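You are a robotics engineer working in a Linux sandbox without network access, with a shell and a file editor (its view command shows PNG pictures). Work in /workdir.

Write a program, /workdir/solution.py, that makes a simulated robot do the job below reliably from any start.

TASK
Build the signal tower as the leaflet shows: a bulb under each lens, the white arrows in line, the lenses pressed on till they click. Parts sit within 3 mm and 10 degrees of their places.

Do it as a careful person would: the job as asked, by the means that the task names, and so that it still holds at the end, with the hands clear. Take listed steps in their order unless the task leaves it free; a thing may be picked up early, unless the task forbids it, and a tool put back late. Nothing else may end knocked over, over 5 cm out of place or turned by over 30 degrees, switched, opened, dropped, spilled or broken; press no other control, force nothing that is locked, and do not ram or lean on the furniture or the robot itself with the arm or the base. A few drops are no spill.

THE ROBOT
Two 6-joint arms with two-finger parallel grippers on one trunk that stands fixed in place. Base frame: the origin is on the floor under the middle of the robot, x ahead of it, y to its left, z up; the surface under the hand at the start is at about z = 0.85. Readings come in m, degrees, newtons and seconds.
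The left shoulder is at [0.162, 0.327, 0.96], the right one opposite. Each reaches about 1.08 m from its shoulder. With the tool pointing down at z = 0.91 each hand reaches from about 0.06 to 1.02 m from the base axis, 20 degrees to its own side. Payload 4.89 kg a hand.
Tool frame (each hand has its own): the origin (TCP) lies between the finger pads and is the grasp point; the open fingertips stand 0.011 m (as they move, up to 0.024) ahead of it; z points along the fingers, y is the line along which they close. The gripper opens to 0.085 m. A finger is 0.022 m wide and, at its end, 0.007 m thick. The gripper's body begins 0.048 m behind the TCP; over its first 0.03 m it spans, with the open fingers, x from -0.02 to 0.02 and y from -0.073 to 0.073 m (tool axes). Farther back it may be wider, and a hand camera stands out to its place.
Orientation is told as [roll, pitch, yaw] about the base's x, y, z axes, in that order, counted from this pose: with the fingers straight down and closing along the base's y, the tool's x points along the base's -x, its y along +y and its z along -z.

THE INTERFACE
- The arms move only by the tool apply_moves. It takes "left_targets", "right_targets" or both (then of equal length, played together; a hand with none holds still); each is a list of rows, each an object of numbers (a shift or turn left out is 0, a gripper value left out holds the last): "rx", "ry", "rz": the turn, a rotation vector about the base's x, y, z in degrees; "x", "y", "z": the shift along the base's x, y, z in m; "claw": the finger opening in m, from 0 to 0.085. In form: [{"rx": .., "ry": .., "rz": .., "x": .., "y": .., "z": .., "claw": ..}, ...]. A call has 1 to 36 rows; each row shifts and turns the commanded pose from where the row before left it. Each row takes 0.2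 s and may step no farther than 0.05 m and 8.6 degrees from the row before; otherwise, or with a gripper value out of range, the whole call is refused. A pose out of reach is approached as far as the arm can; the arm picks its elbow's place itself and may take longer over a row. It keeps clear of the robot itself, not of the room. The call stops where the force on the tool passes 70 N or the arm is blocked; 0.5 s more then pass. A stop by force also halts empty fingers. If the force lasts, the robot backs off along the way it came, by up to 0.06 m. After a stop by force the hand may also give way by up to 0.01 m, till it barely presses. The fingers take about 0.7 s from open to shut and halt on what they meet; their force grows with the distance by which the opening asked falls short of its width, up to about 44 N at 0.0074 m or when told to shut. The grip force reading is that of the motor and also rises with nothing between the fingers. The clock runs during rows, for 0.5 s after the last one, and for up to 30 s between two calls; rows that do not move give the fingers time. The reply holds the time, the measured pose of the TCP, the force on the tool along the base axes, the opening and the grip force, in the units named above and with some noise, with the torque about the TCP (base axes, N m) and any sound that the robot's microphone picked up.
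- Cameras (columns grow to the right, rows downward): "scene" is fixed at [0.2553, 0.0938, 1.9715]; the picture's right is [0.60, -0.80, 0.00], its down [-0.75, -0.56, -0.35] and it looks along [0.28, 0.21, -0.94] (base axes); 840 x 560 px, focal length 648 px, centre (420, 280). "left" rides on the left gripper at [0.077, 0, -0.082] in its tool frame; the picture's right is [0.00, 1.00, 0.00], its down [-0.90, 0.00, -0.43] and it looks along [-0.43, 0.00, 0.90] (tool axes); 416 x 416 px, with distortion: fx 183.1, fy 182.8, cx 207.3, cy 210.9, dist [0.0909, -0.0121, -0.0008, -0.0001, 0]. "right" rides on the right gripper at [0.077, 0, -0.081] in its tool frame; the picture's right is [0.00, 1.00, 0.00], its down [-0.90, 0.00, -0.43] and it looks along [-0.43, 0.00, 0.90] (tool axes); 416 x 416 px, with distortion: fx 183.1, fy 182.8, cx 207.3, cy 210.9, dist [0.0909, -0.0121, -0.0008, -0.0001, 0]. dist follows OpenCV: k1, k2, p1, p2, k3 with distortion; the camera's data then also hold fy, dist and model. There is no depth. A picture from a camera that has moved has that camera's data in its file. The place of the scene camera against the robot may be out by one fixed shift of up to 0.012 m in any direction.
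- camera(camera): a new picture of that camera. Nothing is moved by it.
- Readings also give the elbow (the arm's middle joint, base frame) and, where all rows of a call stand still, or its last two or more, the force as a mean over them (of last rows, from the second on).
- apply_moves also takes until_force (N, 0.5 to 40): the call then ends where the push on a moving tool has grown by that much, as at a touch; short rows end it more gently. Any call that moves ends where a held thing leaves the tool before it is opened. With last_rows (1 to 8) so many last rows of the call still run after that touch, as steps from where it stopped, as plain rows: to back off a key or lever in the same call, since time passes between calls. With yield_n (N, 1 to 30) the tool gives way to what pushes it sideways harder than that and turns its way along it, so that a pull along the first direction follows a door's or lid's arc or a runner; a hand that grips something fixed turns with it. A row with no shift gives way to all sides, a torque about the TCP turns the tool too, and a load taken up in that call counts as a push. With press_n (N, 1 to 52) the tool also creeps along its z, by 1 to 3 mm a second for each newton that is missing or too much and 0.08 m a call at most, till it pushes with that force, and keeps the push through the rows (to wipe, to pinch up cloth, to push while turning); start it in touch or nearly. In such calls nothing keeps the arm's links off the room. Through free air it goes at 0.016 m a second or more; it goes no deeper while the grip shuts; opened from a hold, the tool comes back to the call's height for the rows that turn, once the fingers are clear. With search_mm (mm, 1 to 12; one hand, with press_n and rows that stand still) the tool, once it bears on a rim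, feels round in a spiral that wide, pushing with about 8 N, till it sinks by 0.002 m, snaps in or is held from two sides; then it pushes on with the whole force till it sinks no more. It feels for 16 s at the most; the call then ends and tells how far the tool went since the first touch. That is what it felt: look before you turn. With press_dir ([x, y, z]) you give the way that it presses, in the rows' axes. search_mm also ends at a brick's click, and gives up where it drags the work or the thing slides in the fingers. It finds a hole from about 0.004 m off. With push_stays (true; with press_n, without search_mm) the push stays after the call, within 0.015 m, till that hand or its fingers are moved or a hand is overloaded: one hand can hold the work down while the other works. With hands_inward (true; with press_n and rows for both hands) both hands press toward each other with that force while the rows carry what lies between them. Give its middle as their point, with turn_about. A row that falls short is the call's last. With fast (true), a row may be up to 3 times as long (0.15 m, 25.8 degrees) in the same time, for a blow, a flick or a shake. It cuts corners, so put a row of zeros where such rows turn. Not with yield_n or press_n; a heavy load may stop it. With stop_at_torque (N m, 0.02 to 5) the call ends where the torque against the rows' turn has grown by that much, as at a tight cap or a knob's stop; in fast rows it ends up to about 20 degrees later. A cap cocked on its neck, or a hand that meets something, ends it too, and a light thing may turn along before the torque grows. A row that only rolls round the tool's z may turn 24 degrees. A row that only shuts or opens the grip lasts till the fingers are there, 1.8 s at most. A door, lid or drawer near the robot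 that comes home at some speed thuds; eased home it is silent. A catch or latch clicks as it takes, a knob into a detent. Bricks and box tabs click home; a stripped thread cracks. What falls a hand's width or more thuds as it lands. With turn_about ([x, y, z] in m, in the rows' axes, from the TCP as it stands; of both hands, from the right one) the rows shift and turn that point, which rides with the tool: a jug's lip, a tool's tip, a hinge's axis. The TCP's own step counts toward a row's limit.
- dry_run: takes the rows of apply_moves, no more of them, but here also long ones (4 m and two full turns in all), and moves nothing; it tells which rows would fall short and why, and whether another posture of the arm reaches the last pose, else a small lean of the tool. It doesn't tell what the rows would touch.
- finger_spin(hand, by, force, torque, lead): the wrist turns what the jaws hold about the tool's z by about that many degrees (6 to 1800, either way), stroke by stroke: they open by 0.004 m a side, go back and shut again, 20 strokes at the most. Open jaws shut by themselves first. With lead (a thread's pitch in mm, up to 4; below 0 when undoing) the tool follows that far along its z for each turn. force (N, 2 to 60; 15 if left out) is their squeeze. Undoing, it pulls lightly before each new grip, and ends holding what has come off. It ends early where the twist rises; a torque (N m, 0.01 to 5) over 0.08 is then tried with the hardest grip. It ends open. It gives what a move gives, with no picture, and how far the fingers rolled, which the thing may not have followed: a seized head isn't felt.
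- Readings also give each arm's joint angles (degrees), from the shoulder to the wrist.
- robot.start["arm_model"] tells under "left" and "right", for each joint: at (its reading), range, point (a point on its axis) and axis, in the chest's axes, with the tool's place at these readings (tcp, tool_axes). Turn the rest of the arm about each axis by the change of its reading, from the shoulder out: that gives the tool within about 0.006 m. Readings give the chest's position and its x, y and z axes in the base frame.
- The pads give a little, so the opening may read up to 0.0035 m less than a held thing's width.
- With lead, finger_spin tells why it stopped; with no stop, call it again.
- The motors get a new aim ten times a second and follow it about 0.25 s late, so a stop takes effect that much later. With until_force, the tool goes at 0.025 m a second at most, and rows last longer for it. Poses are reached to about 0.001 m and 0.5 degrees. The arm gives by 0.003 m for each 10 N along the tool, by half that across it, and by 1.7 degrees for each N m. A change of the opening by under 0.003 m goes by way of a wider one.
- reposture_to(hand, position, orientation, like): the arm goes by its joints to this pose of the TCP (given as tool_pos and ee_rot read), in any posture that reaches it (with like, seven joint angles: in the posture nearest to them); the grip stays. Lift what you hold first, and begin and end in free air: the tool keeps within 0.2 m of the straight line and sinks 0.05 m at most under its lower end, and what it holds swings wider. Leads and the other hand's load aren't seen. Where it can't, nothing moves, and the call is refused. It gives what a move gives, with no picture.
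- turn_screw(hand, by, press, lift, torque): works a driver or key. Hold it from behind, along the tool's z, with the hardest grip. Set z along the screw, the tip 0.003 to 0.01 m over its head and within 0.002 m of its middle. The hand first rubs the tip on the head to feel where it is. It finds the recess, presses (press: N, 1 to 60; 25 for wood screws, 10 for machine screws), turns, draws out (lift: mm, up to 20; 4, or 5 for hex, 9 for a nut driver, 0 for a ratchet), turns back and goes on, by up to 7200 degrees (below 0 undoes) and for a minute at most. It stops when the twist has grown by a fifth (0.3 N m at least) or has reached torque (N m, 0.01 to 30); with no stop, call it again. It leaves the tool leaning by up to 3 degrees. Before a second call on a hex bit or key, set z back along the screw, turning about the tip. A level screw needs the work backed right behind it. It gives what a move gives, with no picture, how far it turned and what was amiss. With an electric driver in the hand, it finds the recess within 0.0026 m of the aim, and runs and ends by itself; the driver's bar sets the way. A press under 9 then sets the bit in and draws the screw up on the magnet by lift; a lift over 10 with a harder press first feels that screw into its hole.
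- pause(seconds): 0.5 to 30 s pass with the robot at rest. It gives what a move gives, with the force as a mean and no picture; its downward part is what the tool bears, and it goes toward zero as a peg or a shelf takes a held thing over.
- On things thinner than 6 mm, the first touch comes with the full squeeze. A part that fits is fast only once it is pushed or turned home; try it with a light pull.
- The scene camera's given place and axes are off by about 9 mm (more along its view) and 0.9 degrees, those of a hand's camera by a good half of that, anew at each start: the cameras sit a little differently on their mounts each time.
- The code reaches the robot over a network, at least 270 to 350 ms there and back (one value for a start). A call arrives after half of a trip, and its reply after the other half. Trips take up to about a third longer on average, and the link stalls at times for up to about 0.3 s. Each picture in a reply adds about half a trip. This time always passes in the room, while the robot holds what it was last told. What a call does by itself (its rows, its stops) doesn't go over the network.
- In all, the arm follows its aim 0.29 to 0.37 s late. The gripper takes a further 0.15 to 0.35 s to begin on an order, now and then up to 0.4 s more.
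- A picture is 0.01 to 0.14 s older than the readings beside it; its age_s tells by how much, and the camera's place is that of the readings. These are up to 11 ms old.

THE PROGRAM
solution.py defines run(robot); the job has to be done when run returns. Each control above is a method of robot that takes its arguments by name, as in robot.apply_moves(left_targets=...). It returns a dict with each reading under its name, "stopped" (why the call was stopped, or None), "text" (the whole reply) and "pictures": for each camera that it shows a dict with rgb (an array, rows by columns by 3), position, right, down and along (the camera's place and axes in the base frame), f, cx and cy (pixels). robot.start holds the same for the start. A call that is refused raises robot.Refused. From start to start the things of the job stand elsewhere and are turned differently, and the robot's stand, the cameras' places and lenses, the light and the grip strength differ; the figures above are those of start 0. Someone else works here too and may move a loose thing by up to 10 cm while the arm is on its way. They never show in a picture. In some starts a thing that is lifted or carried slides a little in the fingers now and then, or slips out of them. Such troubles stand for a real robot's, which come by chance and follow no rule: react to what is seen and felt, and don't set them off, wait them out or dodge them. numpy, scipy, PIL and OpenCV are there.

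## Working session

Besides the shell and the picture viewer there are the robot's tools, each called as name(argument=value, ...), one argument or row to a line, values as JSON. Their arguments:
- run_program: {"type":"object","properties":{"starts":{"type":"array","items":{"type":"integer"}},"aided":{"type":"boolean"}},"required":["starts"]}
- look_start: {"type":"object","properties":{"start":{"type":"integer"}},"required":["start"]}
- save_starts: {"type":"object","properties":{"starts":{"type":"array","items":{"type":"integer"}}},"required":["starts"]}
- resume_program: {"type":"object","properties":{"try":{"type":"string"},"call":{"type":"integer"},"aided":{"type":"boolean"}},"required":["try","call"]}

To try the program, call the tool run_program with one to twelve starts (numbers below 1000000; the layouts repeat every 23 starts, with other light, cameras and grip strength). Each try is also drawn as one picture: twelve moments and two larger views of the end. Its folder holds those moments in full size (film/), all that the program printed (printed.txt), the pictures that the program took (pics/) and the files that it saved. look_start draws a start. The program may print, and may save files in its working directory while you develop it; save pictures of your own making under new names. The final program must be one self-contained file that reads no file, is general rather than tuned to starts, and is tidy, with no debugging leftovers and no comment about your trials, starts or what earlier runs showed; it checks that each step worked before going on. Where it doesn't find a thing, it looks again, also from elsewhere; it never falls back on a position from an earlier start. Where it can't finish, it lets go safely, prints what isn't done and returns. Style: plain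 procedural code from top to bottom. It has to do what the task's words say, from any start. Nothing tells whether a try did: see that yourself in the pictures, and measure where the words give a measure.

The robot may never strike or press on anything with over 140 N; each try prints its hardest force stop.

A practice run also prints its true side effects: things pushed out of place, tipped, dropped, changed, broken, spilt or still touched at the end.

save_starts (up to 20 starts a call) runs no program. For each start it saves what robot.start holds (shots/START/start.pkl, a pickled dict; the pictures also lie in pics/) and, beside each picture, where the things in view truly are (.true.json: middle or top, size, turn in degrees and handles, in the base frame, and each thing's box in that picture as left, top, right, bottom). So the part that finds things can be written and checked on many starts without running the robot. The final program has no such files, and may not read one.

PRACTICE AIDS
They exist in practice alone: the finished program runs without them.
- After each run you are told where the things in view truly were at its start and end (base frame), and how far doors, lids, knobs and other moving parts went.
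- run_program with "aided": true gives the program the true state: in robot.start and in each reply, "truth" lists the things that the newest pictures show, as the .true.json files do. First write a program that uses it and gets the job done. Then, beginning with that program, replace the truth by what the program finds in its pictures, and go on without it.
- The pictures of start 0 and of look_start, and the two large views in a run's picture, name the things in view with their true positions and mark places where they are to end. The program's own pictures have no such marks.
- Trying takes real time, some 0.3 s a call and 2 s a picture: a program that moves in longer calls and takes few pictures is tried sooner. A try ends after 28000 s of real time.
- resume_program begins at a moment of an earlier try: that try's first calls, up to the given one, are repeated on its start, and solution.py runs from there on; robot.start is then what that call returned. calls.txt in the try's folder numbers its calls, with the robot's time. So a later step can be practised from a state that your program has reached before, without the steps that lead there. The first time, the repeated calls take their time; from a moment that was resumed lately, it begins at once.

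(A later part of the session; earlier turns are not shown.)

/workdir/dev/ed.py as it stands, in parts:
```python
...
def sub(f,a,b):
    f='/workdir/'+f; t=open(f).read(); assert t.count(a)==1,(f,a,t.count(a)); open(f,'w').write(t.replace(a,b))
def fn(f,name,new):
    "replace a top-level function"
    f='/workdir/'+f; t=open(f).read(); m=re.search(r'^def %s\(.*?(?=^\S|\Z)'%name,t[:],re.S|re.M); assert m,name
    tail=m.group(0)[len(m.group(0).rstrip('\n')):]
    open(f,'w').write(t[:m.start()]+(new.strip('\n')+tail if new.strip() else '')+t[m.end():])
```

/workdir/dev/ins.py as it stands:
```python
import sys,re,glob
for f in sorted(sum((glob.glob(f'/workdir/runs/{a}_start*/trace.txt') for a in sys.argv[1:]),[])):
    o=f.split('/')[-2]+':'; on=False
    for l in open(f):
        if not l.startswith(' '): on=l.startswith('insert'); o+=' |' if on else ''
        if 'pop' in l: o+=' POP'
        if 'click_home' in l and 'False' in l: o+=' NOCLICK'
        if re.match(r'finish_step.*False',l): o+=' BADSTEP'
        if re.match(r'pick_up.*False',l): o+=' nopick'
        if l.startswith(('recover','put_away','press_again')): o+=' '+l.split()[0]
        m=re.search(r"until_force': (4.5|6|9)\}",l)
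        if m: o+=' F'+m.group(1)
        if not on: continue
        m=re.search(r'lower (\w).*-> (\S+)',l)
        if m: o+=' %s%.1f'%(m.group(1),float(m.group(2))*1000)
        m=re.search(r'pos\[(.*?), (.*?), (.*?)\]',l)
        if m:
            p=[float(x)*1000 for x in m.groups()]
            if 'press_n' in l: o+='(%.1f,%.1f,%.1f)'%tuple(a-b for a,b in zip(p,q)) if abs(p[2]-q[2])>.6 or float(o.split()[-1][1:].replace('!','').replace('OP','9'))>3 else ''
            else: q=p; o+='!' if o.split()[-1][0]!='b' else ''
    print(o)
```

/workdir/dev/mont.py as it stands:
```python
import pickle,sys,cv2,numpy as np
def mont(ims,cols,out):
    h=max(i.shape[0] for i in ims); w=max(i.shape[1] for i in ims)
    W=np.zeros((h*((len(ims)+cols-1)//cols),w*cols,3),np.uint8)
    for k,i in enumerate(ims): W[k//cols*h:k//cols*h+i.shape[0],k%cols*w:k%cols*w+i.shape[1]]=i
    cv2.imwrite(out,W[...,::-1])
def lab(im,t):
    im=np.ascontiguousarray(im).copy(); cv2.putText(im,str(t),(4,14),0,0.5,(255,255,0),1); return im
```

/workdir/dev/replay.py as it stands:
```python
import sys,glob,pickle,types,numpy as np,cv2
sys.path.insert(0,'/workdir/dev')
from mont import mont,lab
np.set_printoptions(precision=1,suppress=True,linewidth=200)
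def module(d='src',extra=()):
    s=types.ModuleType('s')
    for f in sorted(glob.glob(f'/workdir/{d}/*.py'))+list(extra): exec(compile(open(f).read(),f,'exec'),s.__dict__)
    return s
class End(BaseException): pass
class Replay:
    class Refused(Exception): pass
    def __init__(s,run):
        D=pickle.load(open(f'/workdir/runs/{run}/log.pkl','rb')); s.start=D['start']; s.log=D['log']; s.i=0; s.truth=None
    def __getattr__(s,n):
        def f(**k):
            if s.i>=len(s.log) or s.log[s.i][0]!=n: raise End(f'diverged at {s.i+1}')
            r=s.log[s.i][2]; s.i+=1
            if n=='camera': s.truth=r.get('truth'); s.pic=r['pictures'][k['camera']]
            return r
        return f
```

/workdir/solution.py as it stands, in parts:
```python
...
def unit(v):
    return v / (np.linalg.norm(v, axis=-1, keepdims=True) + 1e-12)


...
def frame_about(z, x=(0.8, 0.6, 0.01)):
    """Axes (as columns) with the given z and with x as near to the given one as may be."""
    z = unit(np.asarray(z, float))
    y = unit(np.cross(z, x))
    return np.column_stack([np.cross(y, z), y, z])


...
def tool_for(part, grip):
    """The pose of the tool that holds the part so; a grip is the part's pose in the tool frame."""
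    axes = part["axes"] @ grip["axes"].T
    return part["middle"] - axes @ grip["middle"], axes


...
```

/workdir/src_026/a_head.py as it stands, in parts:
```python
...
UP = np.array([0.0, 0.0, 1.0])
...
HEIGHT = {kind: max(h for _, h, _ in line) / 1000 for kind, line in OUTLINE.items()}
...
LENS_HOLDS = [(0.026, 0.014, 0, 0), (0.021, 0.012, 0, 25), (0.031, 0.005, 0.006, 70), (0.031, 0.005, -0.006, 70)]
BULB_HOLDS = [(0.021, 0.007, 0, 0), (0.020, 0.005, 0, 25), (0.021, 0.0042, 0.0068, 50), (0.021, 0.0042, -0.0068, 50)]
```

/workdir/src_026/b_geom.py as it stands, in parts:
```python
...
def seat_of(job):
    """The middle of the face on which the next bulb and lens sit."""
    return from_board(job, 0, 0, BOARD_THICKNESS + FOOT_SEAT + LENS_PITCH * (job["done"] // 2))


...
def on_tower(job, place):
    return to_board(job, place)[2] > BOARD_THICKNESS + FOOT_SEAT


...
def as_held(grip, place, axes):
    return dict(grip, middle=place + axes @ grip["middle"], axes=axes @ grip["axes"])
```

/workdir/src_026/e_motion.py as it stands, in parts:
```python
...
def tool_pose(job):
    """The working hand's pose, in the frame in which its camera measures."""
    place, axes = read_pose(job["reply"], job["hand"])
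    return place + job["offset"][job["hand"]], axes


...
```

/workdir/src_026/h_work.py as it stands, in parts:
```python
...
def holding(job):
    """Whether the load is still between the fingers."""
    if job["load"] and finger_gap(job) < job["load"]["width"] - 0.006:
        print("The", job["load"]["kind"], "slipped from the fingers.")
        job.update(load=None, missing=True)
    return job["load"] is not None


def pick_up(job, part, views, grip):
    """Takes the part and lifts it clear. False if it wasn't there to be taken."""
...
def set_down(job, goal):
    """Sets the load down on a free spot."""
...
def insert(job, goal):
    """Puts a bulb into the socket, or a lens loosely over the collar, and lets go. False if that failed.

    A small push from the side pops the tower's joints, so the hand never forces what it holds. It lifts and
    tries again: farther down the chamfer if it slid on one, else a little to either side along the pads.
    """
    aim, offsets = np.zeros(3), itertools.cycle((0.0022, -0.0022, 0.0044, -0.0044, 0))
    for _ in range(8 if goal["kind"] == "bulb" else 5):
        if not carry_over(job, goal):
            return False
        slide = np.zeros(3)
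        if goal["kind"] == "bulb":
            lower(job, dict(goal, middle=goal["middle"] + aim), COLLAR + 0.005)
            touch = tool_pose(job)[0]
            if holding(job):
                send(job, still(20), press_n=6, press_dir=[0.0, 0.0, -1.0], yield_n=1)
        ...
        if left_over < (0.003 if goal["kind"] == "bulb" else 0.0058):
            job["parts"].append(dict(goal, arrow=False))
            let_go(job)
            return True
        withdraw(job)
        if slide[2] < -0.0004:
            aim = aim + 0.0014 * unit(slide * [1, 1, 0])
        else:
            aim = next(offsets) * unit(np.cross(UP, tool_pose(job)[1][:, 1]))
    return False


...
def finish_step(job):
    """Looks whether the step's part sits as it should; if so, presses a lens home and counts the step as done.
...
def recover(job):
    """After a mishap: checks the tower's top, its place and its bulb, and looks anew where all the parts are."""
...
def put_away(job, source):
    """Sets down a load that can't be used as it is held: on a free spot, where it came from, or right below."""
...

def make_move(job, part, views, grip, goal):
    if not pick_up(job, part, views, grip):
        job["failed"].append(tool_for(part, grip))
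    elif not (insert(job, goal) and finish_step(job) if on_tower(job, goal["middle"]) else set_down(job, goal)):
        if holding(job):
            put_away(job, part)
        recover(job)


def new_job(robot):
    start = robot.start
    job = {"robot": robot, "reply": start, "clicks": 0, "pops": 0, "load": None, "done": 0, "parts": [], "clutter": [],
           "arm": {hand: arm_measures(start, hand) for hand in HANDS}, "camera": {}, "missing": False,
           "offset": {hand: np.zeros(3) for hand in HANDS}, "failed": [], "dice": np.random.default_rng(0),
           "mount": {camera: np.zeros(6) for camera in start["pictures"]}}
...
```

```bash
cd /workdir/dev; for n in 018 022 023 024 025 026; do python3 ins.py $n; done > /tmp/ins.txt; grep -oE "\| [gor][0-9-]" /tmp/ins.txt | wc -l; python3 - <<'E'
import re
for l in open('/tmp/ins.txt'):
    for seg in l.split('|')[1:]:
        if len(re.findall(r'\b[gor]-?\d',seg))>1 or len(re.findall(r'\bb-?\d',seg))>2: print(l.split(':')[0],seg.strip())
E
cat > t35.py <<'E'
# at the end of each lens lowering: measured lens place minus the tower's axis, in tool axes
from replay import *
for d,runs in (('src_026',glob.glob('../runs/026_*')),):
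  s=module(d); lo=s.lower
  def hook(job,goal,*a):
    r=lo(job,goal,*a)
    if goal['kind']!='bulb' and s.on_tower(job,goal['middle']) and job['load']:
        p,ax=s.tool_pose(job); h=s.as_held(job['load'],p,ax); b=h['middle']-h['axes'][:,2]*s.HEIGHT[h['kind']]/2
        print(run,goal['kind'],'%.1f'%(r*1000),'touch' if job['reply']['stopped'] else '     ','to axis',((b-s.seat_of(job))*[1,1,0]@ax*1000)[:2],'to aim',((b-goal['middle'])*[1,1,0]@ax*1000)[:2],flush=True)
    return r
  s.lower=hook
  for run in sorted(runs)[int(sys.argv[1])::2]:
    run=run[8:]
    try: s.run(Replay(run))
    except End as e: print(run,e)
E
export OMP_NUM_THREADS=1; (python3 t35.py 0 > m1.txt & python3 t35.py 1 > m2.txt; wait); cat m1.txt m2.txt | grep -v "^The"
```

```text
209
018_start106 r6.1! r4.6
022_start111 b5.1(0.1,-0.1,0.0) b4.3(-0.1,0.0,-0.1) b3.9(-0.2,-0.4,0.0) b3.3(0.0,0.0,0.0) BADSTEP
023_start124 o6.4! o6.4! o4.7
023_start124 r5.9 r6.6! r5.9! r7.2! r7.5! put_away
024_start135 g5.8! g6.3! g6.7! g8.2! g8.2! put_away
024_start136 g8.0! g6.0! g7.4! g6.3! g7.6! put_away
024_start136 g7.9! g7.7! g7.6! g6.3! g5.3 BADSTEP
024_start136 g7.6! g7.6! g3.8 BADSTEP
024_start136 g7.8! g7.7! g7.9! g7.2! g7.8! put_away
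024_start136 g8.0! g7.9! g7.7! g7.6! g7.5! put_away
024_start136 g7.6! g7.9! g7.7! g7.7! g7.6! put_away
024_start136 g7.8! g7.6! g7.6! g7.9! g7.9! put_away recover
024_start136 g6.4! g7.2! g6.3! g7.5! g7.4! put_away
024_start136 g6.4! g8.2! g6.7! g7.9! g7.5! put_away
024_start136 g7.6! g5.5! BADSTEP nopick nopick
024_start136 g7.6! g7.7! g7.7! g8.1! g7.9! put_away
024_start136 g7.5! g7.9! g8.1! g6.5! g5.7! BADSTEP
024_start140 b4.1(0.3,-0.3,-0.1) b4.4(0.3,0.0,-0.1) b-0.9(0.3,0.0,-3.1)
024_start148 g5.9! g7.0! g4.2
026_start208 g6.4! g7.0! g7.1! g8.1! g8.3! put_away recover
026_start209 g6.1! g7.3! g2.5
026_start200 green 3.9       to axis [0.2 0.8] to aim [0.2 0.8]
026_start200 orange 3.8       to axis [ 0.6 -0.2] to aim [ 0.6 -0.2]
026_start200 red 4.8       to axis [0.7 0.1] to aim [0.7 0.1]
026_start202 green 3.8       to axis [-1.   0.8] to aim [-1.   0.8]
026_start202 orange 2.8       to axis [-0.6  0.5] to aim [-0.6  0.5]
026_start202 red 4.3       to axis [-0.1 -0.7] to aim [-0.1 -0.7]
026_start204 green 4.5 touch to axis [0.4 0.5] to aim [0.4 0.5]
026_start204 orange 4.3       to axis [0.7 0.1] to aim [0.7 0.1]
026_start204 red 3.4       to axis [-1.   0.2] to aim [-1.   0.2]
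026_start206 green 3.4       to axis [0.3 1. ] to aim [0.3 1. ]
026_start206 orange 3.8       to axis [-1.   0.8] to aim [-1.   0.8]
026_start206 red 4.8       to axis [-0.8  1. ] to aim [-0.8  1. ]
026_start208 green 6.4 touch to axis [0.3 0.9] to aim [0.3 0.9]
026_start208 green 7.0 touch to axis [1.6 0.3] to aim [-0.6  0.3]
026_start208 green 7.1 touch to axis [-2.7  0.3] to aim [-0.5  0.3]
026_start208 green 8.1 touch to axis [4.  0.6] to aim [-0.4  0.6]
026_start208 green 8.3 touch to axis [-4.1  0.1] to aim [0.3 0.1]
026_start208 green 2.9       to axis [-0.3  0.2] to aim [-0.3  0.2]
026_start208 orange 2.8       to axis [-0.1  0.1] to aim [-0.1  0.1]
026_start208 red 4.5       to axis [-0.6  0.2] to aim [-0.6  0.2]
026_start210 green 3.6       to axis [-0.7  0.8] to aim [-0.7  0.8]
026_start210 orange 3.1       to axis [-0.1 -0.3] to aim [-0.1 -0.3]
026_start210 red 4.4       to axis [ 0.2 -0.2] to aim [ 0.2 -0.2]
026_start201 green 3.3       to axis [ 0.2 -0.1] to aim [ 0.2 -0.1]
026_start201 orange 3.7       to axis [1.1 0.6] to aim [1.1 0.6]
026_start201 red 3.1       to axis [0.  0.7] to aim [0.  0.7]
026_start203 green 4.3       to axis [-1.2  0.2] to aim [-1.2  0.2]
026_start203 orange 4.1       to axis [-0.9  1. ] to aim [-0.9  1. ]
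026_start203 red 4.3       to axis [-0.6 -0.2] to aim [-0.6 -0.2]
026_start205 green 4.2       to axis [0.1 0. ] to aim [0.1 0. ]
026_start205 orange 4.8       to axis [ 1.  -0.7] to aim [ 1.  -0.7]
026_start205 red 3.6       to axis [ 0.8 -0.5] to aim [ 0.8 -0.5]
026_start207 green 3.5       to axis [ 0.7 -0.2] to aim [ 0.7 -0.2]
026_start207 orange 3.3 touch to axis [0.4 0.4] to aim [0.4 0.4]
026_start207 red 3.6       to axis [-0.3  0.1] to aim [-0.3  0.1]
026_start209 green 6.1 touch to axis [ 0.7 -0. ] to aim [ 0.7 -0. ]
026_start209 green 7.3 touch to axis [1.4 1. ] to aim [-0.8  1. ]
026_start209 green 2.5       to axis [-2.1  0.1] to aim [0.1 0. ]
026_start209 orange 3.9       to axis [-0.1  0. ] to aim [-0.1  0. ]
026_start209 red 4.7 touch to axis [-0.6  0.2] to aim [-0.6  0.2]
026_start5 green 3.5 touch to axis [-0.3  0.7] to aim [-0.3  0.7]
026_start5 orange 3.9       to axis [-0.3 -0.6] to aim [-0.3 -0.6]
026_start5 red 4.0       to axis [-0.3  0.5] to aim [-0.3  0.5]
```

```bash
cd /workdir/dev && python3 - <<'E'
from ed import *
sub('src/h_work.py','''else a little to either side along the pads.
    """
    aim, offsets = np.zeros(3), itertools.cycle((0.0022, -0.0022, 0.0044, -0.0044, 0))
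    for _ in range(8 if goal["kind"] == "bulb" else 5):''','''else a little to one side.
    """
    aim, offsets = np.zeros(3), itertools.cycle(RETRY_OFFSETS)
    for _ in range(10 if goal["kind"] == "bulb" else 5):''')
sub('src/h_work.py','''            aim = next(offsets) * unit(np.cross(UP, tool_pose(job)[1][:, 1]))
''','''            aim = frame_about(UP, tool_pose(job)[1][:, 1])[:, :2] @ next(offsets)
''')
sub('src/a_head.py','''(0.021, 0.0042, -0.0068, 50)]
''','''(0.021, 0.0042, -0.0068, 50)]
# Where to aim next when a part doesn't go in: across the pads and along them.
RETRY_OFFSETS = [(0, 0.0022), (0, -0.0022), (-0.0015, 0), (0.0015, 0), (0, 0.0044), (0, -0.0044), (0, 0)]
''')
fn('src/h_work.py','make_move','''
def make_move(job, part, views, grip, goal):
    if not pick_up(job, part, views, grip):
        job["failed"].append(tool_for(part, grip))
        return
    if on_tower(job, goal["middle"]):
        worked = insert(job, goal) and finish_step(job)
    else:
        worked = set_down(job, goal)
    if holding(job):
        put_away(job, part)
    if not worked:
        recover(job)
''')
E
cd .. && dev/build.sh && rm -rf src_027 && cp -r src src_027 && awk 'length>120' solution.py; python3 -m pyflakes solution.py 2>&1 | head -3; python3 - <<'E'
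import ast,re
t=open('/workdir/solution.py').read(); m=ast.parse(t)
names=[n.name for n in m.body if isinstance(n,ast.FunctionDef)]+[x.id for n in m.body if isinstance(n,ast.Assign) for tg in n.targets for x in ast.walk(tg) if isinstance(x,ast.Name)]
print('unused',[n for n in names if len(re.findall(r'\b'+n+r'\b',t))<2])
for f in m.body:
    if isinstance(f,ast.FunctionDef):
        st={x.id for x in ast.walk(f) if isinstance(x,ast.Name) and isinstance(x.ctx,ast.Store)}|{a.arg for a in f.args.args}
        ld={x.id for x in ast.walk(f) if isinstance(x,ast.Name) and isinstance(x.ctx,ast.Load)}
        if st-ld-{'_'}: print(f.name,st-ld-{'_'})
print(re.findall(r'.*(?:truth|open\(|pickle|trial|start \d).*',t))
E
sed -n '/^def finish_step/,$p' solution.py
```

```text
1624 solution.py
python3.13: No module named pyflakes
unused ['run']
[]
def finish_step(job):
    """Looks whether the step's part sits as it should; if so, presses a lens home and counts the step as done.

    A part that sits askew on the tower, or doesn't click, is noted as a loose one.
    """
    wanted = seated(job, job["done"])
    kind = wanted["kind"]
    job["parts"] = [part for part in job["parts"] if not on_tower(job, part["middle"])] + [wanted]
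    views = look_round(job, [(wanted["middle"], bearing, 35, 0.13) for bearing in (-50, 0, 50)])
    forget(job, wanted)
    part = identify(job, kind, views, wanted["middle"], 0.026) if views else None
    job["missing"] = part is None
    if not part:
        return False
    job["parts"].append(part)
    good = np.linalg.norm(part["middle"] - wanted["middle"]) < 0.004 and angle_between(part["axes"][:, 2], UP) < 6
    if good and kind != "bulb":
        turned = find_arrow(part, views)
        good = turned and angle_between(turned["axes"][:, 0], wanted["axes"][:, 0]) < 8
        good = good and (job["clicks"] - job["pops"] > job["done"] // 2 or click_home(job, part))
    if good:
        job["done"] += 1
        job["parts"] = [other for other in job["parts"] if other is not part and other["kind"] in STEPS[job["done"]:]]
    return bool(good)


def recover(job):
    """After a mishap: checks the tower's top, its place and its bulb, and looks anew where all the parts are."""
    withdraw(job)
    finish_step(job)
    if job["missing"]:
        calibrate(job, tower_views(job))
        if job["done"] % 2:
            job["done"] -= 1
            finish_step(job)
    views = overviews(job)
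    job["parts"] = [part for part in job["parts"] if on_tower(job, part["middle"])]
    note_parts(job, views)


def put_away(job, source):
    """Sets down a load that can't be used as it is held: on a free spot, where it came from, or right below."""
    plan = resting_move(job, as_held(job["load"], *tool_pose(job)), [job["load"]])
    if not (plan and set_down(job, plan[1])) and not set_down(job, source) and holding(job):
        place, axes = tool_pose(job)
        glide(job, place - to_board(job, place)[2] * UP, axes, step=0.002, until_force=2)
        let_go(job)


def drag(job, part):
    """Draws a part that no grip fits a short way along with the fingertips. False if they can't get at it."""
    plan = plan_drag(job, part)
    if not plan:
        return False
    place, axes, stroke = plan
    if not hover(job, place, axes, PRESSING_GAP):
        return False
    set_opening(job, PRESSING_GAP)
    if (glide(job, place + 0.005 * UP, axes, step=0.005, until_force=3)
            and not glide(job, place - 0.005 * UP, axes, step=0.0005, until_force=2)):
        place, axes = tool_pose(job)
        glide(job, place + stroke, axes, step=0.0015, press_n=2, press_dir=[0.0, 0.0, -1.0])
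    withdraw(job)
    part["middle"] = part["middle"] + 0.7 * stroke
    return True


def choose_move(job):
    """Finds a part for the next step and a hand that can take it: (part, pictures, grip, goal), or None."""
    for hand in job["hands"]:
        use_hand(job, hand)
        for _ in range(8):
            part, views = locate(job, STEPS[job["done"]])
            plan = part and plan_move(job, part)
            if plan:
                return part, views, *plan
            if not part or usable_grips(dict(job, hand=job["hands"][1]), part) or not drag(job, part):
                break
    return None


def make_move(job, part, views, grip, goal):
    if not pick_up(job, part, views, grip):
        job["failed"].append(tool_for(part, grip))
        return
    if on_tower(job, goal["middle"]):
        worked = insert(job, goal) and finish_step(job)
    else:
        worked = set_down(job, goal)
    if holding(job):
        put_away(job, part)
    if not worked:
        recover(job)


def new_job(robot):
    start = robot.start
    job = {"robot": robot, "reply": start, "clicks": 0, "pops": 0, "load": None, "done": 0, "parts": [], "clutter": [],
           "arm": {hand: arm_measures(start, hand) for hand in HANDS}, "camera": {}, "missing": False,
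           "offset": {hand: np.zeros(3) for hand in HANDS}, "failed": [], "dice": np.random.default_rng(0),
           "mount": {camera: np.zeros(6) for camera in start["pictures"]}}
    for job["hand"] in HANDS:
        (place, axes), picture = tool_pose(job), start["pictures"][job["hand"]]
        job["camera"][job["hand"]] = ((picture["position"] - place) @ axes,
                                      axes.T @ frame_about(picture["along"], picture["right"]))
    return job


def run(robot):
    job = new_job(robot)
    if not find_tower(job):
        print("Not done: the tower's foot was not found.")
        return
    for _ in range(30):
        move = job["done"] < len(STEPS) and choose_move(job)
        if not move:
            break
        make_move(job, *move)
        mend_joints(job)
    park(job)
    if job["done"] < len(STEPS):
        print("Not done:", ", ".join(STEPS[job["done"]:]))
    elif not all_latched(job):
        print("Not done: a lens came loose and did not click again.")
    else:
        print("The tower is built.")
```

run_program(
  starts=[211,212,213,214,215,216,217,218,219,220,221,222],
)

```text
start 211: the program ran to its end; ended at 578 s after 212 calls; force stops 0; side effects: none; picture: runs/027_start211/film.png
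truly, at the start (base frame, m): bulb middle [0.391, 0.475, 0.865], turned -165.0 degrees; bulb middle [0.384, 0.593, 0.858], turned -87.0 degrees; bulb middle [0.507, 0.461, 0.877], turned -79.0 degrees; green lens middle [0.485, 0.124, 0.886], turned -146.0 degrees; orange lens middle [0.572, 0.249, 0.886], turned 63.0 degrees; red lens middle [0.577, 0.077, 0.871], turned -12.0 degrees; emergency stop button middle [0.538, 0.936, 0.995], slid to 0.0 (shut 0.0, open 0.005); loose front film margin middle [0.534, 1.01, 0.922], turned to 0.1 degrees (shut -100.0, open 100.0); wooden dowel middle [0.573, 0.94, 0.899], turned -55.0 degrees; tower foot middle [0.53, 0.37, 0.903], turned -90.0 degrees; teach pendant middle [0.63, 1.021, 0.951], turned -90.0 degrees; grey kit board middle [0.525, 0.37, 0.86], turned -90.0 degrees; black cylinder middle [0.66, 0.317, 0.909], turned 21.0 degrees; black cylinder middle [0.712, 0.264, 0.909], turned 58.0 degrees
truly, at the end (base frame, m): green lens middle [0.53, 0.37, 0.961], turned -90.0 degrees; orange lens middle [0.53, 0.37, 1.001], turned -89.0 degrees; red lens middle [0.53, 0.37, 1.038], turned -90.0 degrees; tower foot middle [0.53, 0.37, 0.903], turned -90.0 degrees; grey kit board middle [0.525, 0.37, 0.86], turned -90.0 degrees
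truly, parts that move: emergency stop button slides from 0 (shut) to 5 (open) mm: 0 at the start, 0 to 0 on the way, 0 at the end; loose front film margin turns from -100 (shut) to 100 (open) degrees: 0.1 at the start, 0.1 to 0.1 on the way, 0.1 at the end
The tower is built.

start 212: the program ran to its end; ended at 970 s after 367 calls; force stops 0; side effects: none; picture: runs/027_start212/film.png
truly, at the start (base frame, m): bulb middle [0.845, -0.114, 0.865], turned 170.0 degrees; bulb middle [0.725, 0.07, 0.865], turned -86.0 degrees; bulb middle [0.646, -0.124, 0.877], turned -77.0 degrees; green lens middle [0.566, -0.325, 0.874], turned 180.0 degrees; orange lens middle [0.786, 0.137, 0.874], turned 30.0 degrees; red lens middle [0.647, -0.018, 0.877], turned 25.0 degrees; black cylinder middle [0.796, -0.281, 0.909], turned 13.0 degrees; black cylinder middle [0.796, -0.207, 0.909], turned -24.0 degrees; tower foot middle [0.742, -0.078, 0.903], turned -135.0 degrees
truly, at the end (base frame, m): bulb middle [0.743, -0.077, 0.992], turned -77.0 degrees; bulb middle [0.743, -0.078, 1.032], turned -68.0 degrees; green lens middle [0.743, -0.078, 0.961], turned -134.0 degrees; orange lens middle [0.743, -0.078, 1.001], turned -134.0 degrees; red lens middle [0.743, -0.078, 1.038], turned -134.0 degrees
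truly, parts that move: emergency stop button slides from 0 (shut) to 5 (open) mm: 0 at the start, 0 to 0 on the way, 0 at the end
The red slipped from the fingers.
The red slipped from the fingers.
The red slipped from the fingers.
The tower is built.

start 213: the program ran to its end; ended at 616 s after 232 calls; force stops 0; side effects: none; picture: runs/027_start213/film.png
truly, at the start (base frame, m): bulb middle [0.532, 0.57, 0.865], turned -80.0 degrees; bulb middle [0.671, 0.657, 0.858], turned 2.0 degrees; bulb middle [0.506, 0.199, 0.865], turned 151.0 degrees; green lens middle [0.528, 0.366, 0.881], turned 170.0 degrees; orange lens middle [0.727, 0.558, 0.88], turned 163.0 degrees; red lens middle [0.52, 0.44, 0.871], turned -97.0 degrees; tower foot middle [0.63, 0.37, 0.903], turned -90.0 degrees
truly, at the end (base frame, m): green lens middle [0.63, 0.37, 0.961], turned -90.0 degrees; orange lens middle [0.63, 0.37, 1.001], turned -90.0 degrees; red lens middle [0.63, 0.37, 1.038], turned -89.0 degrees
truly, parts that move: loose front film margin turns from -100 (shut) to 100 (open) degrees: 0.1 at the start, 0.1 to 0.1 on the way, 0.1 at the end; emergency stop button slides from 0 (shut) to 5 (open) mm: 0 at the start, 0 to 0 on the way, 0 at the end
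The tower is built.

start 214: the program ran to its end; ended at 607 s after 227 calls; force stops 0; side effects: none; picture: runs/027_start214/film.png
truly, at the start (base frame, m): bulb middle [0.389, 0.388, 0.865], turned -99.0 degrees; bulb middle [0.397, 0.464, 0.865], turned -129.0 degrees; bulb middle [0.484, 0.449, 0.877], turned -105.0 degrees; green lens middle [0.624, 0.114, 0.88], turned 0.0 degrees; orange lens middle [0.432, 0.606, 0.881], turned -78.0 degrees; red lens middle [0.516, 0.075, 0.871], turned 88.0 degrees; tower foot middle [0.53, 0.37, 0.903], turned -90.0 degrees; grey kit board middle [0.525, 0.37, 0.86], turned -90.0 degrees; black cylinder middle [0.66, 0.317, 0.909], turned 21.0 degrees; black cylinder middle [0.71, 0.37, 0.909], turned -16.0 degrees; black cylinder middle [0.759, 0.424, 0.909], turned -53.0 degrees; emergency stop button middle [0.538, 0.936, 0.995], slid to 0.0 (shut 0.0, open 0.005)
truly, at the end (base frame, m): green lens middle [0.53, 0.37, 0.961], turned -90.0 degrees; orange lens middle [0.53, 0.37, 1.001], turned -90.0 degrees; red lens middle [0.53, 0.37, 1.038], turned -90.0 degrees; tower foot middle [0.53, 0.37, 0.903], turned -90.0 degrees; grey kit board middle [0.525, 0.37, 0.86], turned -90.0 degrees
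truly, parts that move: emergency stop button slides from 0 (shut) to 5 (open) mm: 0 at the start, 0 to 0 on the way, 0 at the end; loose front film margin turns from -100 (shut) to 100 (open) degrees: 0.1 at the start, 0.1 to 0.1 on the way, 0.1 at the end
The tower is built.

start 215: the program ran to its end; ended at 669 s after 250 calls; force stops 0; side effects: none; picture: runs/027_start215/film.png
truly, at the start (base frame, m): bulb middle [0.754, -0.274, 0.877], turned -28.0 degrees; bulb middle [0.633, -0.152, 0.865], turned 11.0 degrees; bulb middle [0.949, -0.035, 0.877], turned -42.0 degrees; green lens middle [0.863, -0.124, 0.886], turned 81.0 degrees; orange lens middle [0.749, -0.059, 0.88], turned -146.0 degrees; red lens middle [0.594, -0.221, 0.878], turned 126.0 degrees; tower foot middle [0.778, -0.184, 0.903], turned -135.0 degrees
truly, at the end (base frame, m): bulb middle [0.778, -0.184, 0.992], turned -20.0 degrees; bulb middle [0.778, -0.184, 1.032], turned 15.0 degrees; bulb middle [0.777, -0.184, 0.952], turned -34.0 degrees; green lens middle [0.778, -0.184, 0.961], turned -134.0 degrees; orange lens middle [0.778, -0.184, 1.001], turned -134.0 degrees; red lens middle [0.778, -0.184, 1.038], turned -134.0 degrees
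truly, parts that move: emergency stop button slides from 0 (shut) to 5 (open) mm: 0 at the start, 0 to 0 on the way, 0 at the end; loose front film margin turns from -100 (shut) to 100 (open) degrees: 0.1 at the start, 0.1 to 0.1 on the way, 0.1 at the end
The red slipped from the fingers.
The tower is built.

start 216: the program ran to its end; ended at 492 s after 184 calls; force stops 0; side effects: none; picture: runs/027_start216/film.png
truly, at the start (base frame, m): bulb middle [0.856, 0.211, 0.877], turned -101.0 degrees; bulb middle [0.939, 0.198, 0.877], turned 177.0 degrees; bulb middle [0.655, -0.042, 0.877], turned 80.0 degrees; green lens middle [0.652, 0.06, 0.88], turned 160.0 degrees; orange lens middle [0.728, -0.064, 0.886], turned 135.0 degrees; red lens middle [0.725, 0.172, 0.871], turned -46.0 degrees; black cylinder middle [0.831, -0.175, 0.909], turned 13.0 degrees; black cylinder middle [0.832, -0.101, 0.909], turned -24.0 degrees; tower foot middle [0.778, 0.028, 0.903], turned -135.0 degrees
truly, at the end (base frame, m): green lens middle [0.778, 0.028, 0.961], turned -134.0 degrees; orange lens middle [0.778, 0.028, 1.001], turned -134.0 degrees; red lens middle [0.778, 0.028, 1.038], turned -134.0 degrees
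truly, parts that move: loose front film margin turns from -100 (shut) to 100 (open) degrees: 0.1 at the start, 0.1 to 0.1 on the way, 0.1 at the end
The tower is built.

start 217: the program ran to its end; ended at 679 s after 249 calls; force stops 0; side effects: none; picture: runs/027_start217/film.png
truly, at the start (base frame, m): bulb middle [0.384, 0.613, 0.865], turned -11.0 degrees; bulb middle [0.527, 0.348, 0.877], turned -178.0 degrees; bulb middle [0.413, 0.471, 0.865], turned 8.0 degrees; green lens middle [0.631, 0.23, 0.88], turned 48.0 degrees; orange lens middle [0.465, 0.295, 0.886], turned 77.0 degrees; red lens middle [0.382, 0.126, 0.871], turned 87.0 degrees; tower foot middle [0.53, 0.42, 0.903], turned -90.0 degrees; grey kit board middle [0.525, 0.42, 0.86], turned -90.0 degrees; black cylinder middle [0.66, 0.367, 0.909], turned 21.0 degrees
truly, at the end (base frame, m): green lens middle [0.53, 0.42, 0.961], turned -90.0 degrees; orange lens middle [0.53, 0.42, 1.001], turned -90.0 degrees; red lens middle [0.53, 0.42, 1.038], turned -89.0 degrees; tower foot middle [0.53, 0.42, 0.903], turned -90.0 degrees; grey kit board middle [0.525, 0.42, 0.86], turned -90.0 degrees
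truly, parts that move: emergency stop button slides from 0 (shut) to 5 (open) mm: 0 at the start, 0 to 0 on the way, 0 at the end
The red slipped from the fingers.
The tower is built.

start 218: the program ran to its end; ended at 634 s after 240 calls; force stops 0; side effects: none; picture: runs/027_start218/film.png
truly, at the start (base frame, m): bulb middle [0.604, 0.454, 0.877], turned 87.0 degrees; bulb middle [0.653, 0.479, 0.865], turned -76.0 degrees; bulb middle [0.414, 0.624, 0.865], turned -47.0 degrees; green lens middle [0.4, 0.305, 0.874], turned -72.0 degrees; orange lens middle [0.515, 0.617, 0.886], turned 165.0 degrees; red lens middle [0.399, 0.546, 0.871], turned -162.0 degrees; tower foot middle [0.53, 0.42, 0.903], turned -90.0 degrees; grey kit board middle [0.525, 0.42, 0.86], turned -90.0 degrees; black cylinder middle [0.711, 0.314, 0.909], turned 58.0 degrees; black cylinder middle [0.66, 0.367, 0.909], turned 21.0 degrees
truly, at the end (base frame, m): green lens middle [0.53, 0.42, 0.961], turned -91.0 degrees; orange lens middle [0.53, 0.42, 1.001], turned -90.0 degrees; red lens middle [0.53, 0.42, 1.038], turned -90.0 degrees; tower foot middle [0.53, 0.42, 0.903], turned -90.0 degrees; grey kit board middle [0.525, 0.42, 0.86], turned -90.0 degrees
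truly, parts that move: emergency stop button slides from 0 (shut) to 5 (open) mm: 0 at the start, 0 to 0 on the way, 0 at the end; loose back film margin turns from -100 (shut) to 100 (open) degrees: -0 at the start, -0 to -0 on the way, -0 at the end
The tower is built.

start 219: the program ran to its end; ended at 585 s after 220 calls; force stops 0; side effects: none; picture: runs/027_start219/film.png
truly, at the start (base frame, m): bulb middle [0.403, 0.454, 0.865], turned -85.0 degrees; bulb middle [0.418, 0.193, 0.865], turned 146.0 degrees; bulb middle [0.505, 0.648, 0.858], turned 171.0 degrees; green lens middle [0.496, 0.124, 0.886], turned 25.0 degrees; orange lens middle [0.511, 0.274, 0.886], turned -97.0 degrees; red lens middle [0.601, 0.115, 0.878], turned 11.0 degrees; tower foot middle [0.53, 0.37, 0.903], turned -90.0 degrees; grey kit board middle [0.525, 0.37, 0.86], turned -90.0 degrees; black cylinder middle [0.71, 0.37, 0.909], turned -16.0 degrees; black cylinder middle [0.66, 0.317, 0.909], turned 21.0 degrees; black cylinder middle [0.759, 0.424, 0.909], turned -53.0 degrees; black cylinder middle [0.813, 0.478, 0.909], turned -90.0 degrees; black cylinder middle [0.762, 0.319, 0.909], turned 95.0 degrees; black cylinder middle [0.712, 0.264, 0.909], turned 58.0 degrees
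truly, at the end (base frame, m): green lens middle [0.53, 0.37, 0.961], turned -89.0 degrees; orange lens middle [0.53, 0.37, 1.001], turned -88.0 degrees; red lens middle [0.53, 0.37, 1.038], turned -87.0 degrees; tower foot middle [0.53, 0.37, 0.903], turned -90.0 degrees; grey kit board middle [0.525, 0.37, 0.86], turned -90.0 degrees
truly, parts that move: emergency stop button slides from 0 (shut) to 5 (open) mm: 0 at the start, 0 to 0 on the way, 0 at the end; loose front film margin turns from -100 (shut) to 100 (open) degrees: 0.1 at the start, 0.1 to 0.1 on the way, 0.1 at the end
The tower is built.

start 220: the program ran to its end; ended at 481 s after 181 calls; force stops 0; side effects: none; picture: runs/027_start220/film.png
truly, at the start (base frame, m): bulb middle [0.577, 0.72, 0.865], turned -17.0 degrees; bulb middle [0.624, 0.663, 0.877], turned 40.0 degrees; bulb middle [0.523, 0.253, 0.877], turned -170.0 degrees; green lens middle [0.61, 0.179, 0.886], turned 150.0 degrees; orange lens middle [0.476, 0.697, 0.874], turned 99.0 degrees; red lens middle [0.437, 0.382, 0.871], turned -133.0 degrees; tower foot middle [0.58, 0.42, 0.903], turned -90.0 degrees; grey kit board middle [0.575, 0.42, 0.86], turned -90.0 degrees
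truly, at the end (base frame, m): green lens middle [0.58, 0.42, 0.961], turned -89.0 degrees; orange lens middle [0.58, 0.42, 1.001], turned -89.0 degrees; red lens middle [0.58, 0.42, 1.038], turned -90.0 degrees; tower foot middle [0.58, 0.42, 0.903], turned -90.0 degrees; grey kit board middle [0.575, 0.42, 0.86], turned -90.0 degrees
truly, parts that move: emergency stop button slides from 0 (shut) to 5 (open) mm: 0 at the start, 0 to 0 on the way, 0 at the end; loose front film margin turns from -100 (shut) to 100 (open) degrees: 0.1 at the start, 0.1 to 0.1 on the way, 0.1 at the end
The tower is built.

start 221: the program ran to its end; ended at 744 s after 281 calls; force stops 0; side effects: none; picture: runs/027_start221/film.png
truly, at the start (base frame, m): bulb middle [0.97, 0.092, 0.865], turned 38.0 degrees; bulb middle [0.717, 0.13, 0.865], turned -161.0 degrees; bulb middle [0.721, -0.107, 0.877], turned -116.0 degrees; green lens middle [0.612, -0.145, 0.886], turned 58.0 degrees; orange lens middle [0.844, 0.116, 0.886], turned -17.0 degrees; red lens middle [0.728, -0.186, 0.871], turned -63.0 degrees; black cylinder middle [0.831, -0.175, 0.909], turned 13.0 degrees; black cylinder middle [0.832, -0.101, 0.909], turned -24.0 degrees; tower foot middle [0.778, 0.028, 0.903], turned -135.0 degrees
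truly, at the end (base frame, m): green lens middle [0.778, 0.028, 0.961], turned -135.0 degrees; orange lens middle [0.778, 0.028, 1.001], turned -135.0 degrees; red lens middle [0.778, 0.028, 1.038], turned -135.0 degrees
truly, parts that move: emergency stop button slides from 0 (shut) to 5 (open) mm: 0 at the start, 0 to 0 on the way, 0 at the end
The red slipped from the fingers.
The tower is built.

start 222: the program ran to its end; ended at 632 s after 240 calls; force stops 0; side effects: none; picture: runs/027_start222/film.png
truly, at the start (base frame, m): bulb middle [0.757, 0.381, 0.865], turned 106.0 degrees; bulb middle [0.68, 0.584, 0.877], turned -88.0 degrees; bulb middle [0.526, 0.516, 0.865], turned -16.0 degrees; green lens middle [0.588, 0.229, 0.886], turned 73.0 degrees; orange lens middle [0.523, 0.575, 0.88], turned -180.0 degrees; red lens middle [0.492, 0.332, 0.871], turned 28.0 degrees; tower foot middle [0.63, 0.37, 0.903], turned -90.0 degrees; grey kit board middle [0.625, 0.37, 0.86], turned -90.0 degrees; emergency stop button middle [0.638, 0.936, 0.995], slid to 0.0 (shut 0.0, open 0.005)
truly, at the end (base frame, m): green lens middle [0.63, 0.37, 0.961], turned -90.0 degrees; orange lens middle [0.63, 0.37, 1.001], turned -90.0 degrees; red lens middle [0.63, 0.37, 1.038], turned -90.0 degrees
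truly, parts that move: emergency stop button slides from 0 (shut) to 5 (open) mm: 0 at the start, 0 to 0 on the way, 0 at the end; loose front film margin turns from -100 (shut) to 100 (open) degrees: 0.1 at the start, 0.1 to 0.1 on the way, 0.1 at the end
The green slipped from the fingers.
The tower is built.
```

View /workdir/runs/027_start212/film.png

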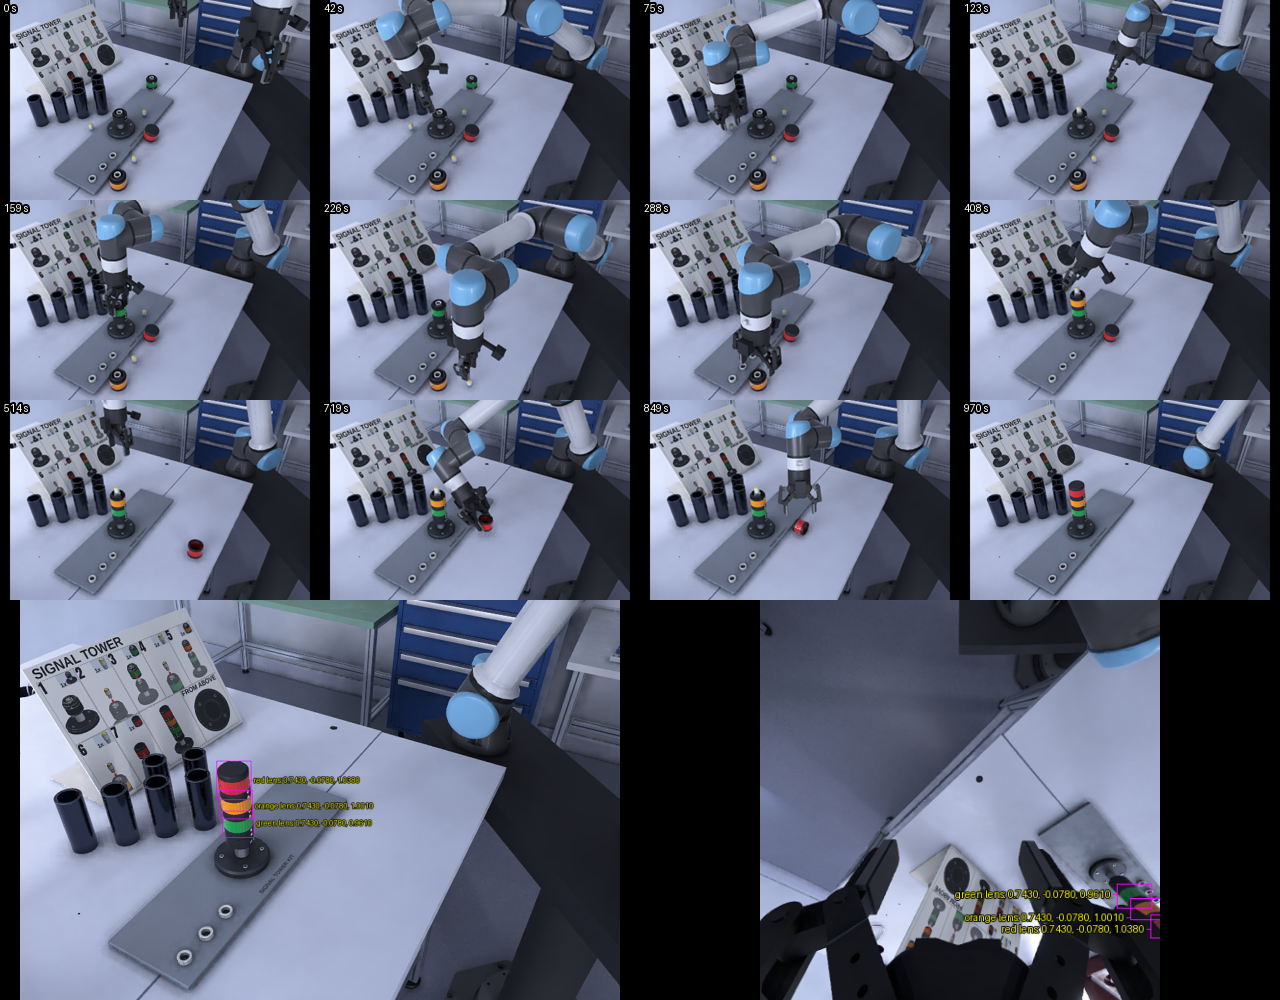

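```bash
cd /workdir; ls runs/027_start212 runs/027_start212/film; ls runs/027_start212/pics | tail -6; sed -n 1,4p runs/027_start212/calls.txt | cut -c1-300
```

```text
runs/027_start212:
calls.txt
film
film.png
pics
printed.txt
solution.py

runs/027_start212/film:
00_0s.png
01_42s.png
02_75s.png
03_123s.png
04_159s.png
05_226s.png
06_288s.png
07_408s.png
08_514s.png
09_719s.png
10_849s.png
11_970s.png
406_right.json
406_right.png
408_right.json
408_right.png
411_right.json
411_right.png
1 6.7 s apply_moves
2 10.9 s apply_moves
3 11.3 s camera
4 13.9 s apply_moves
```

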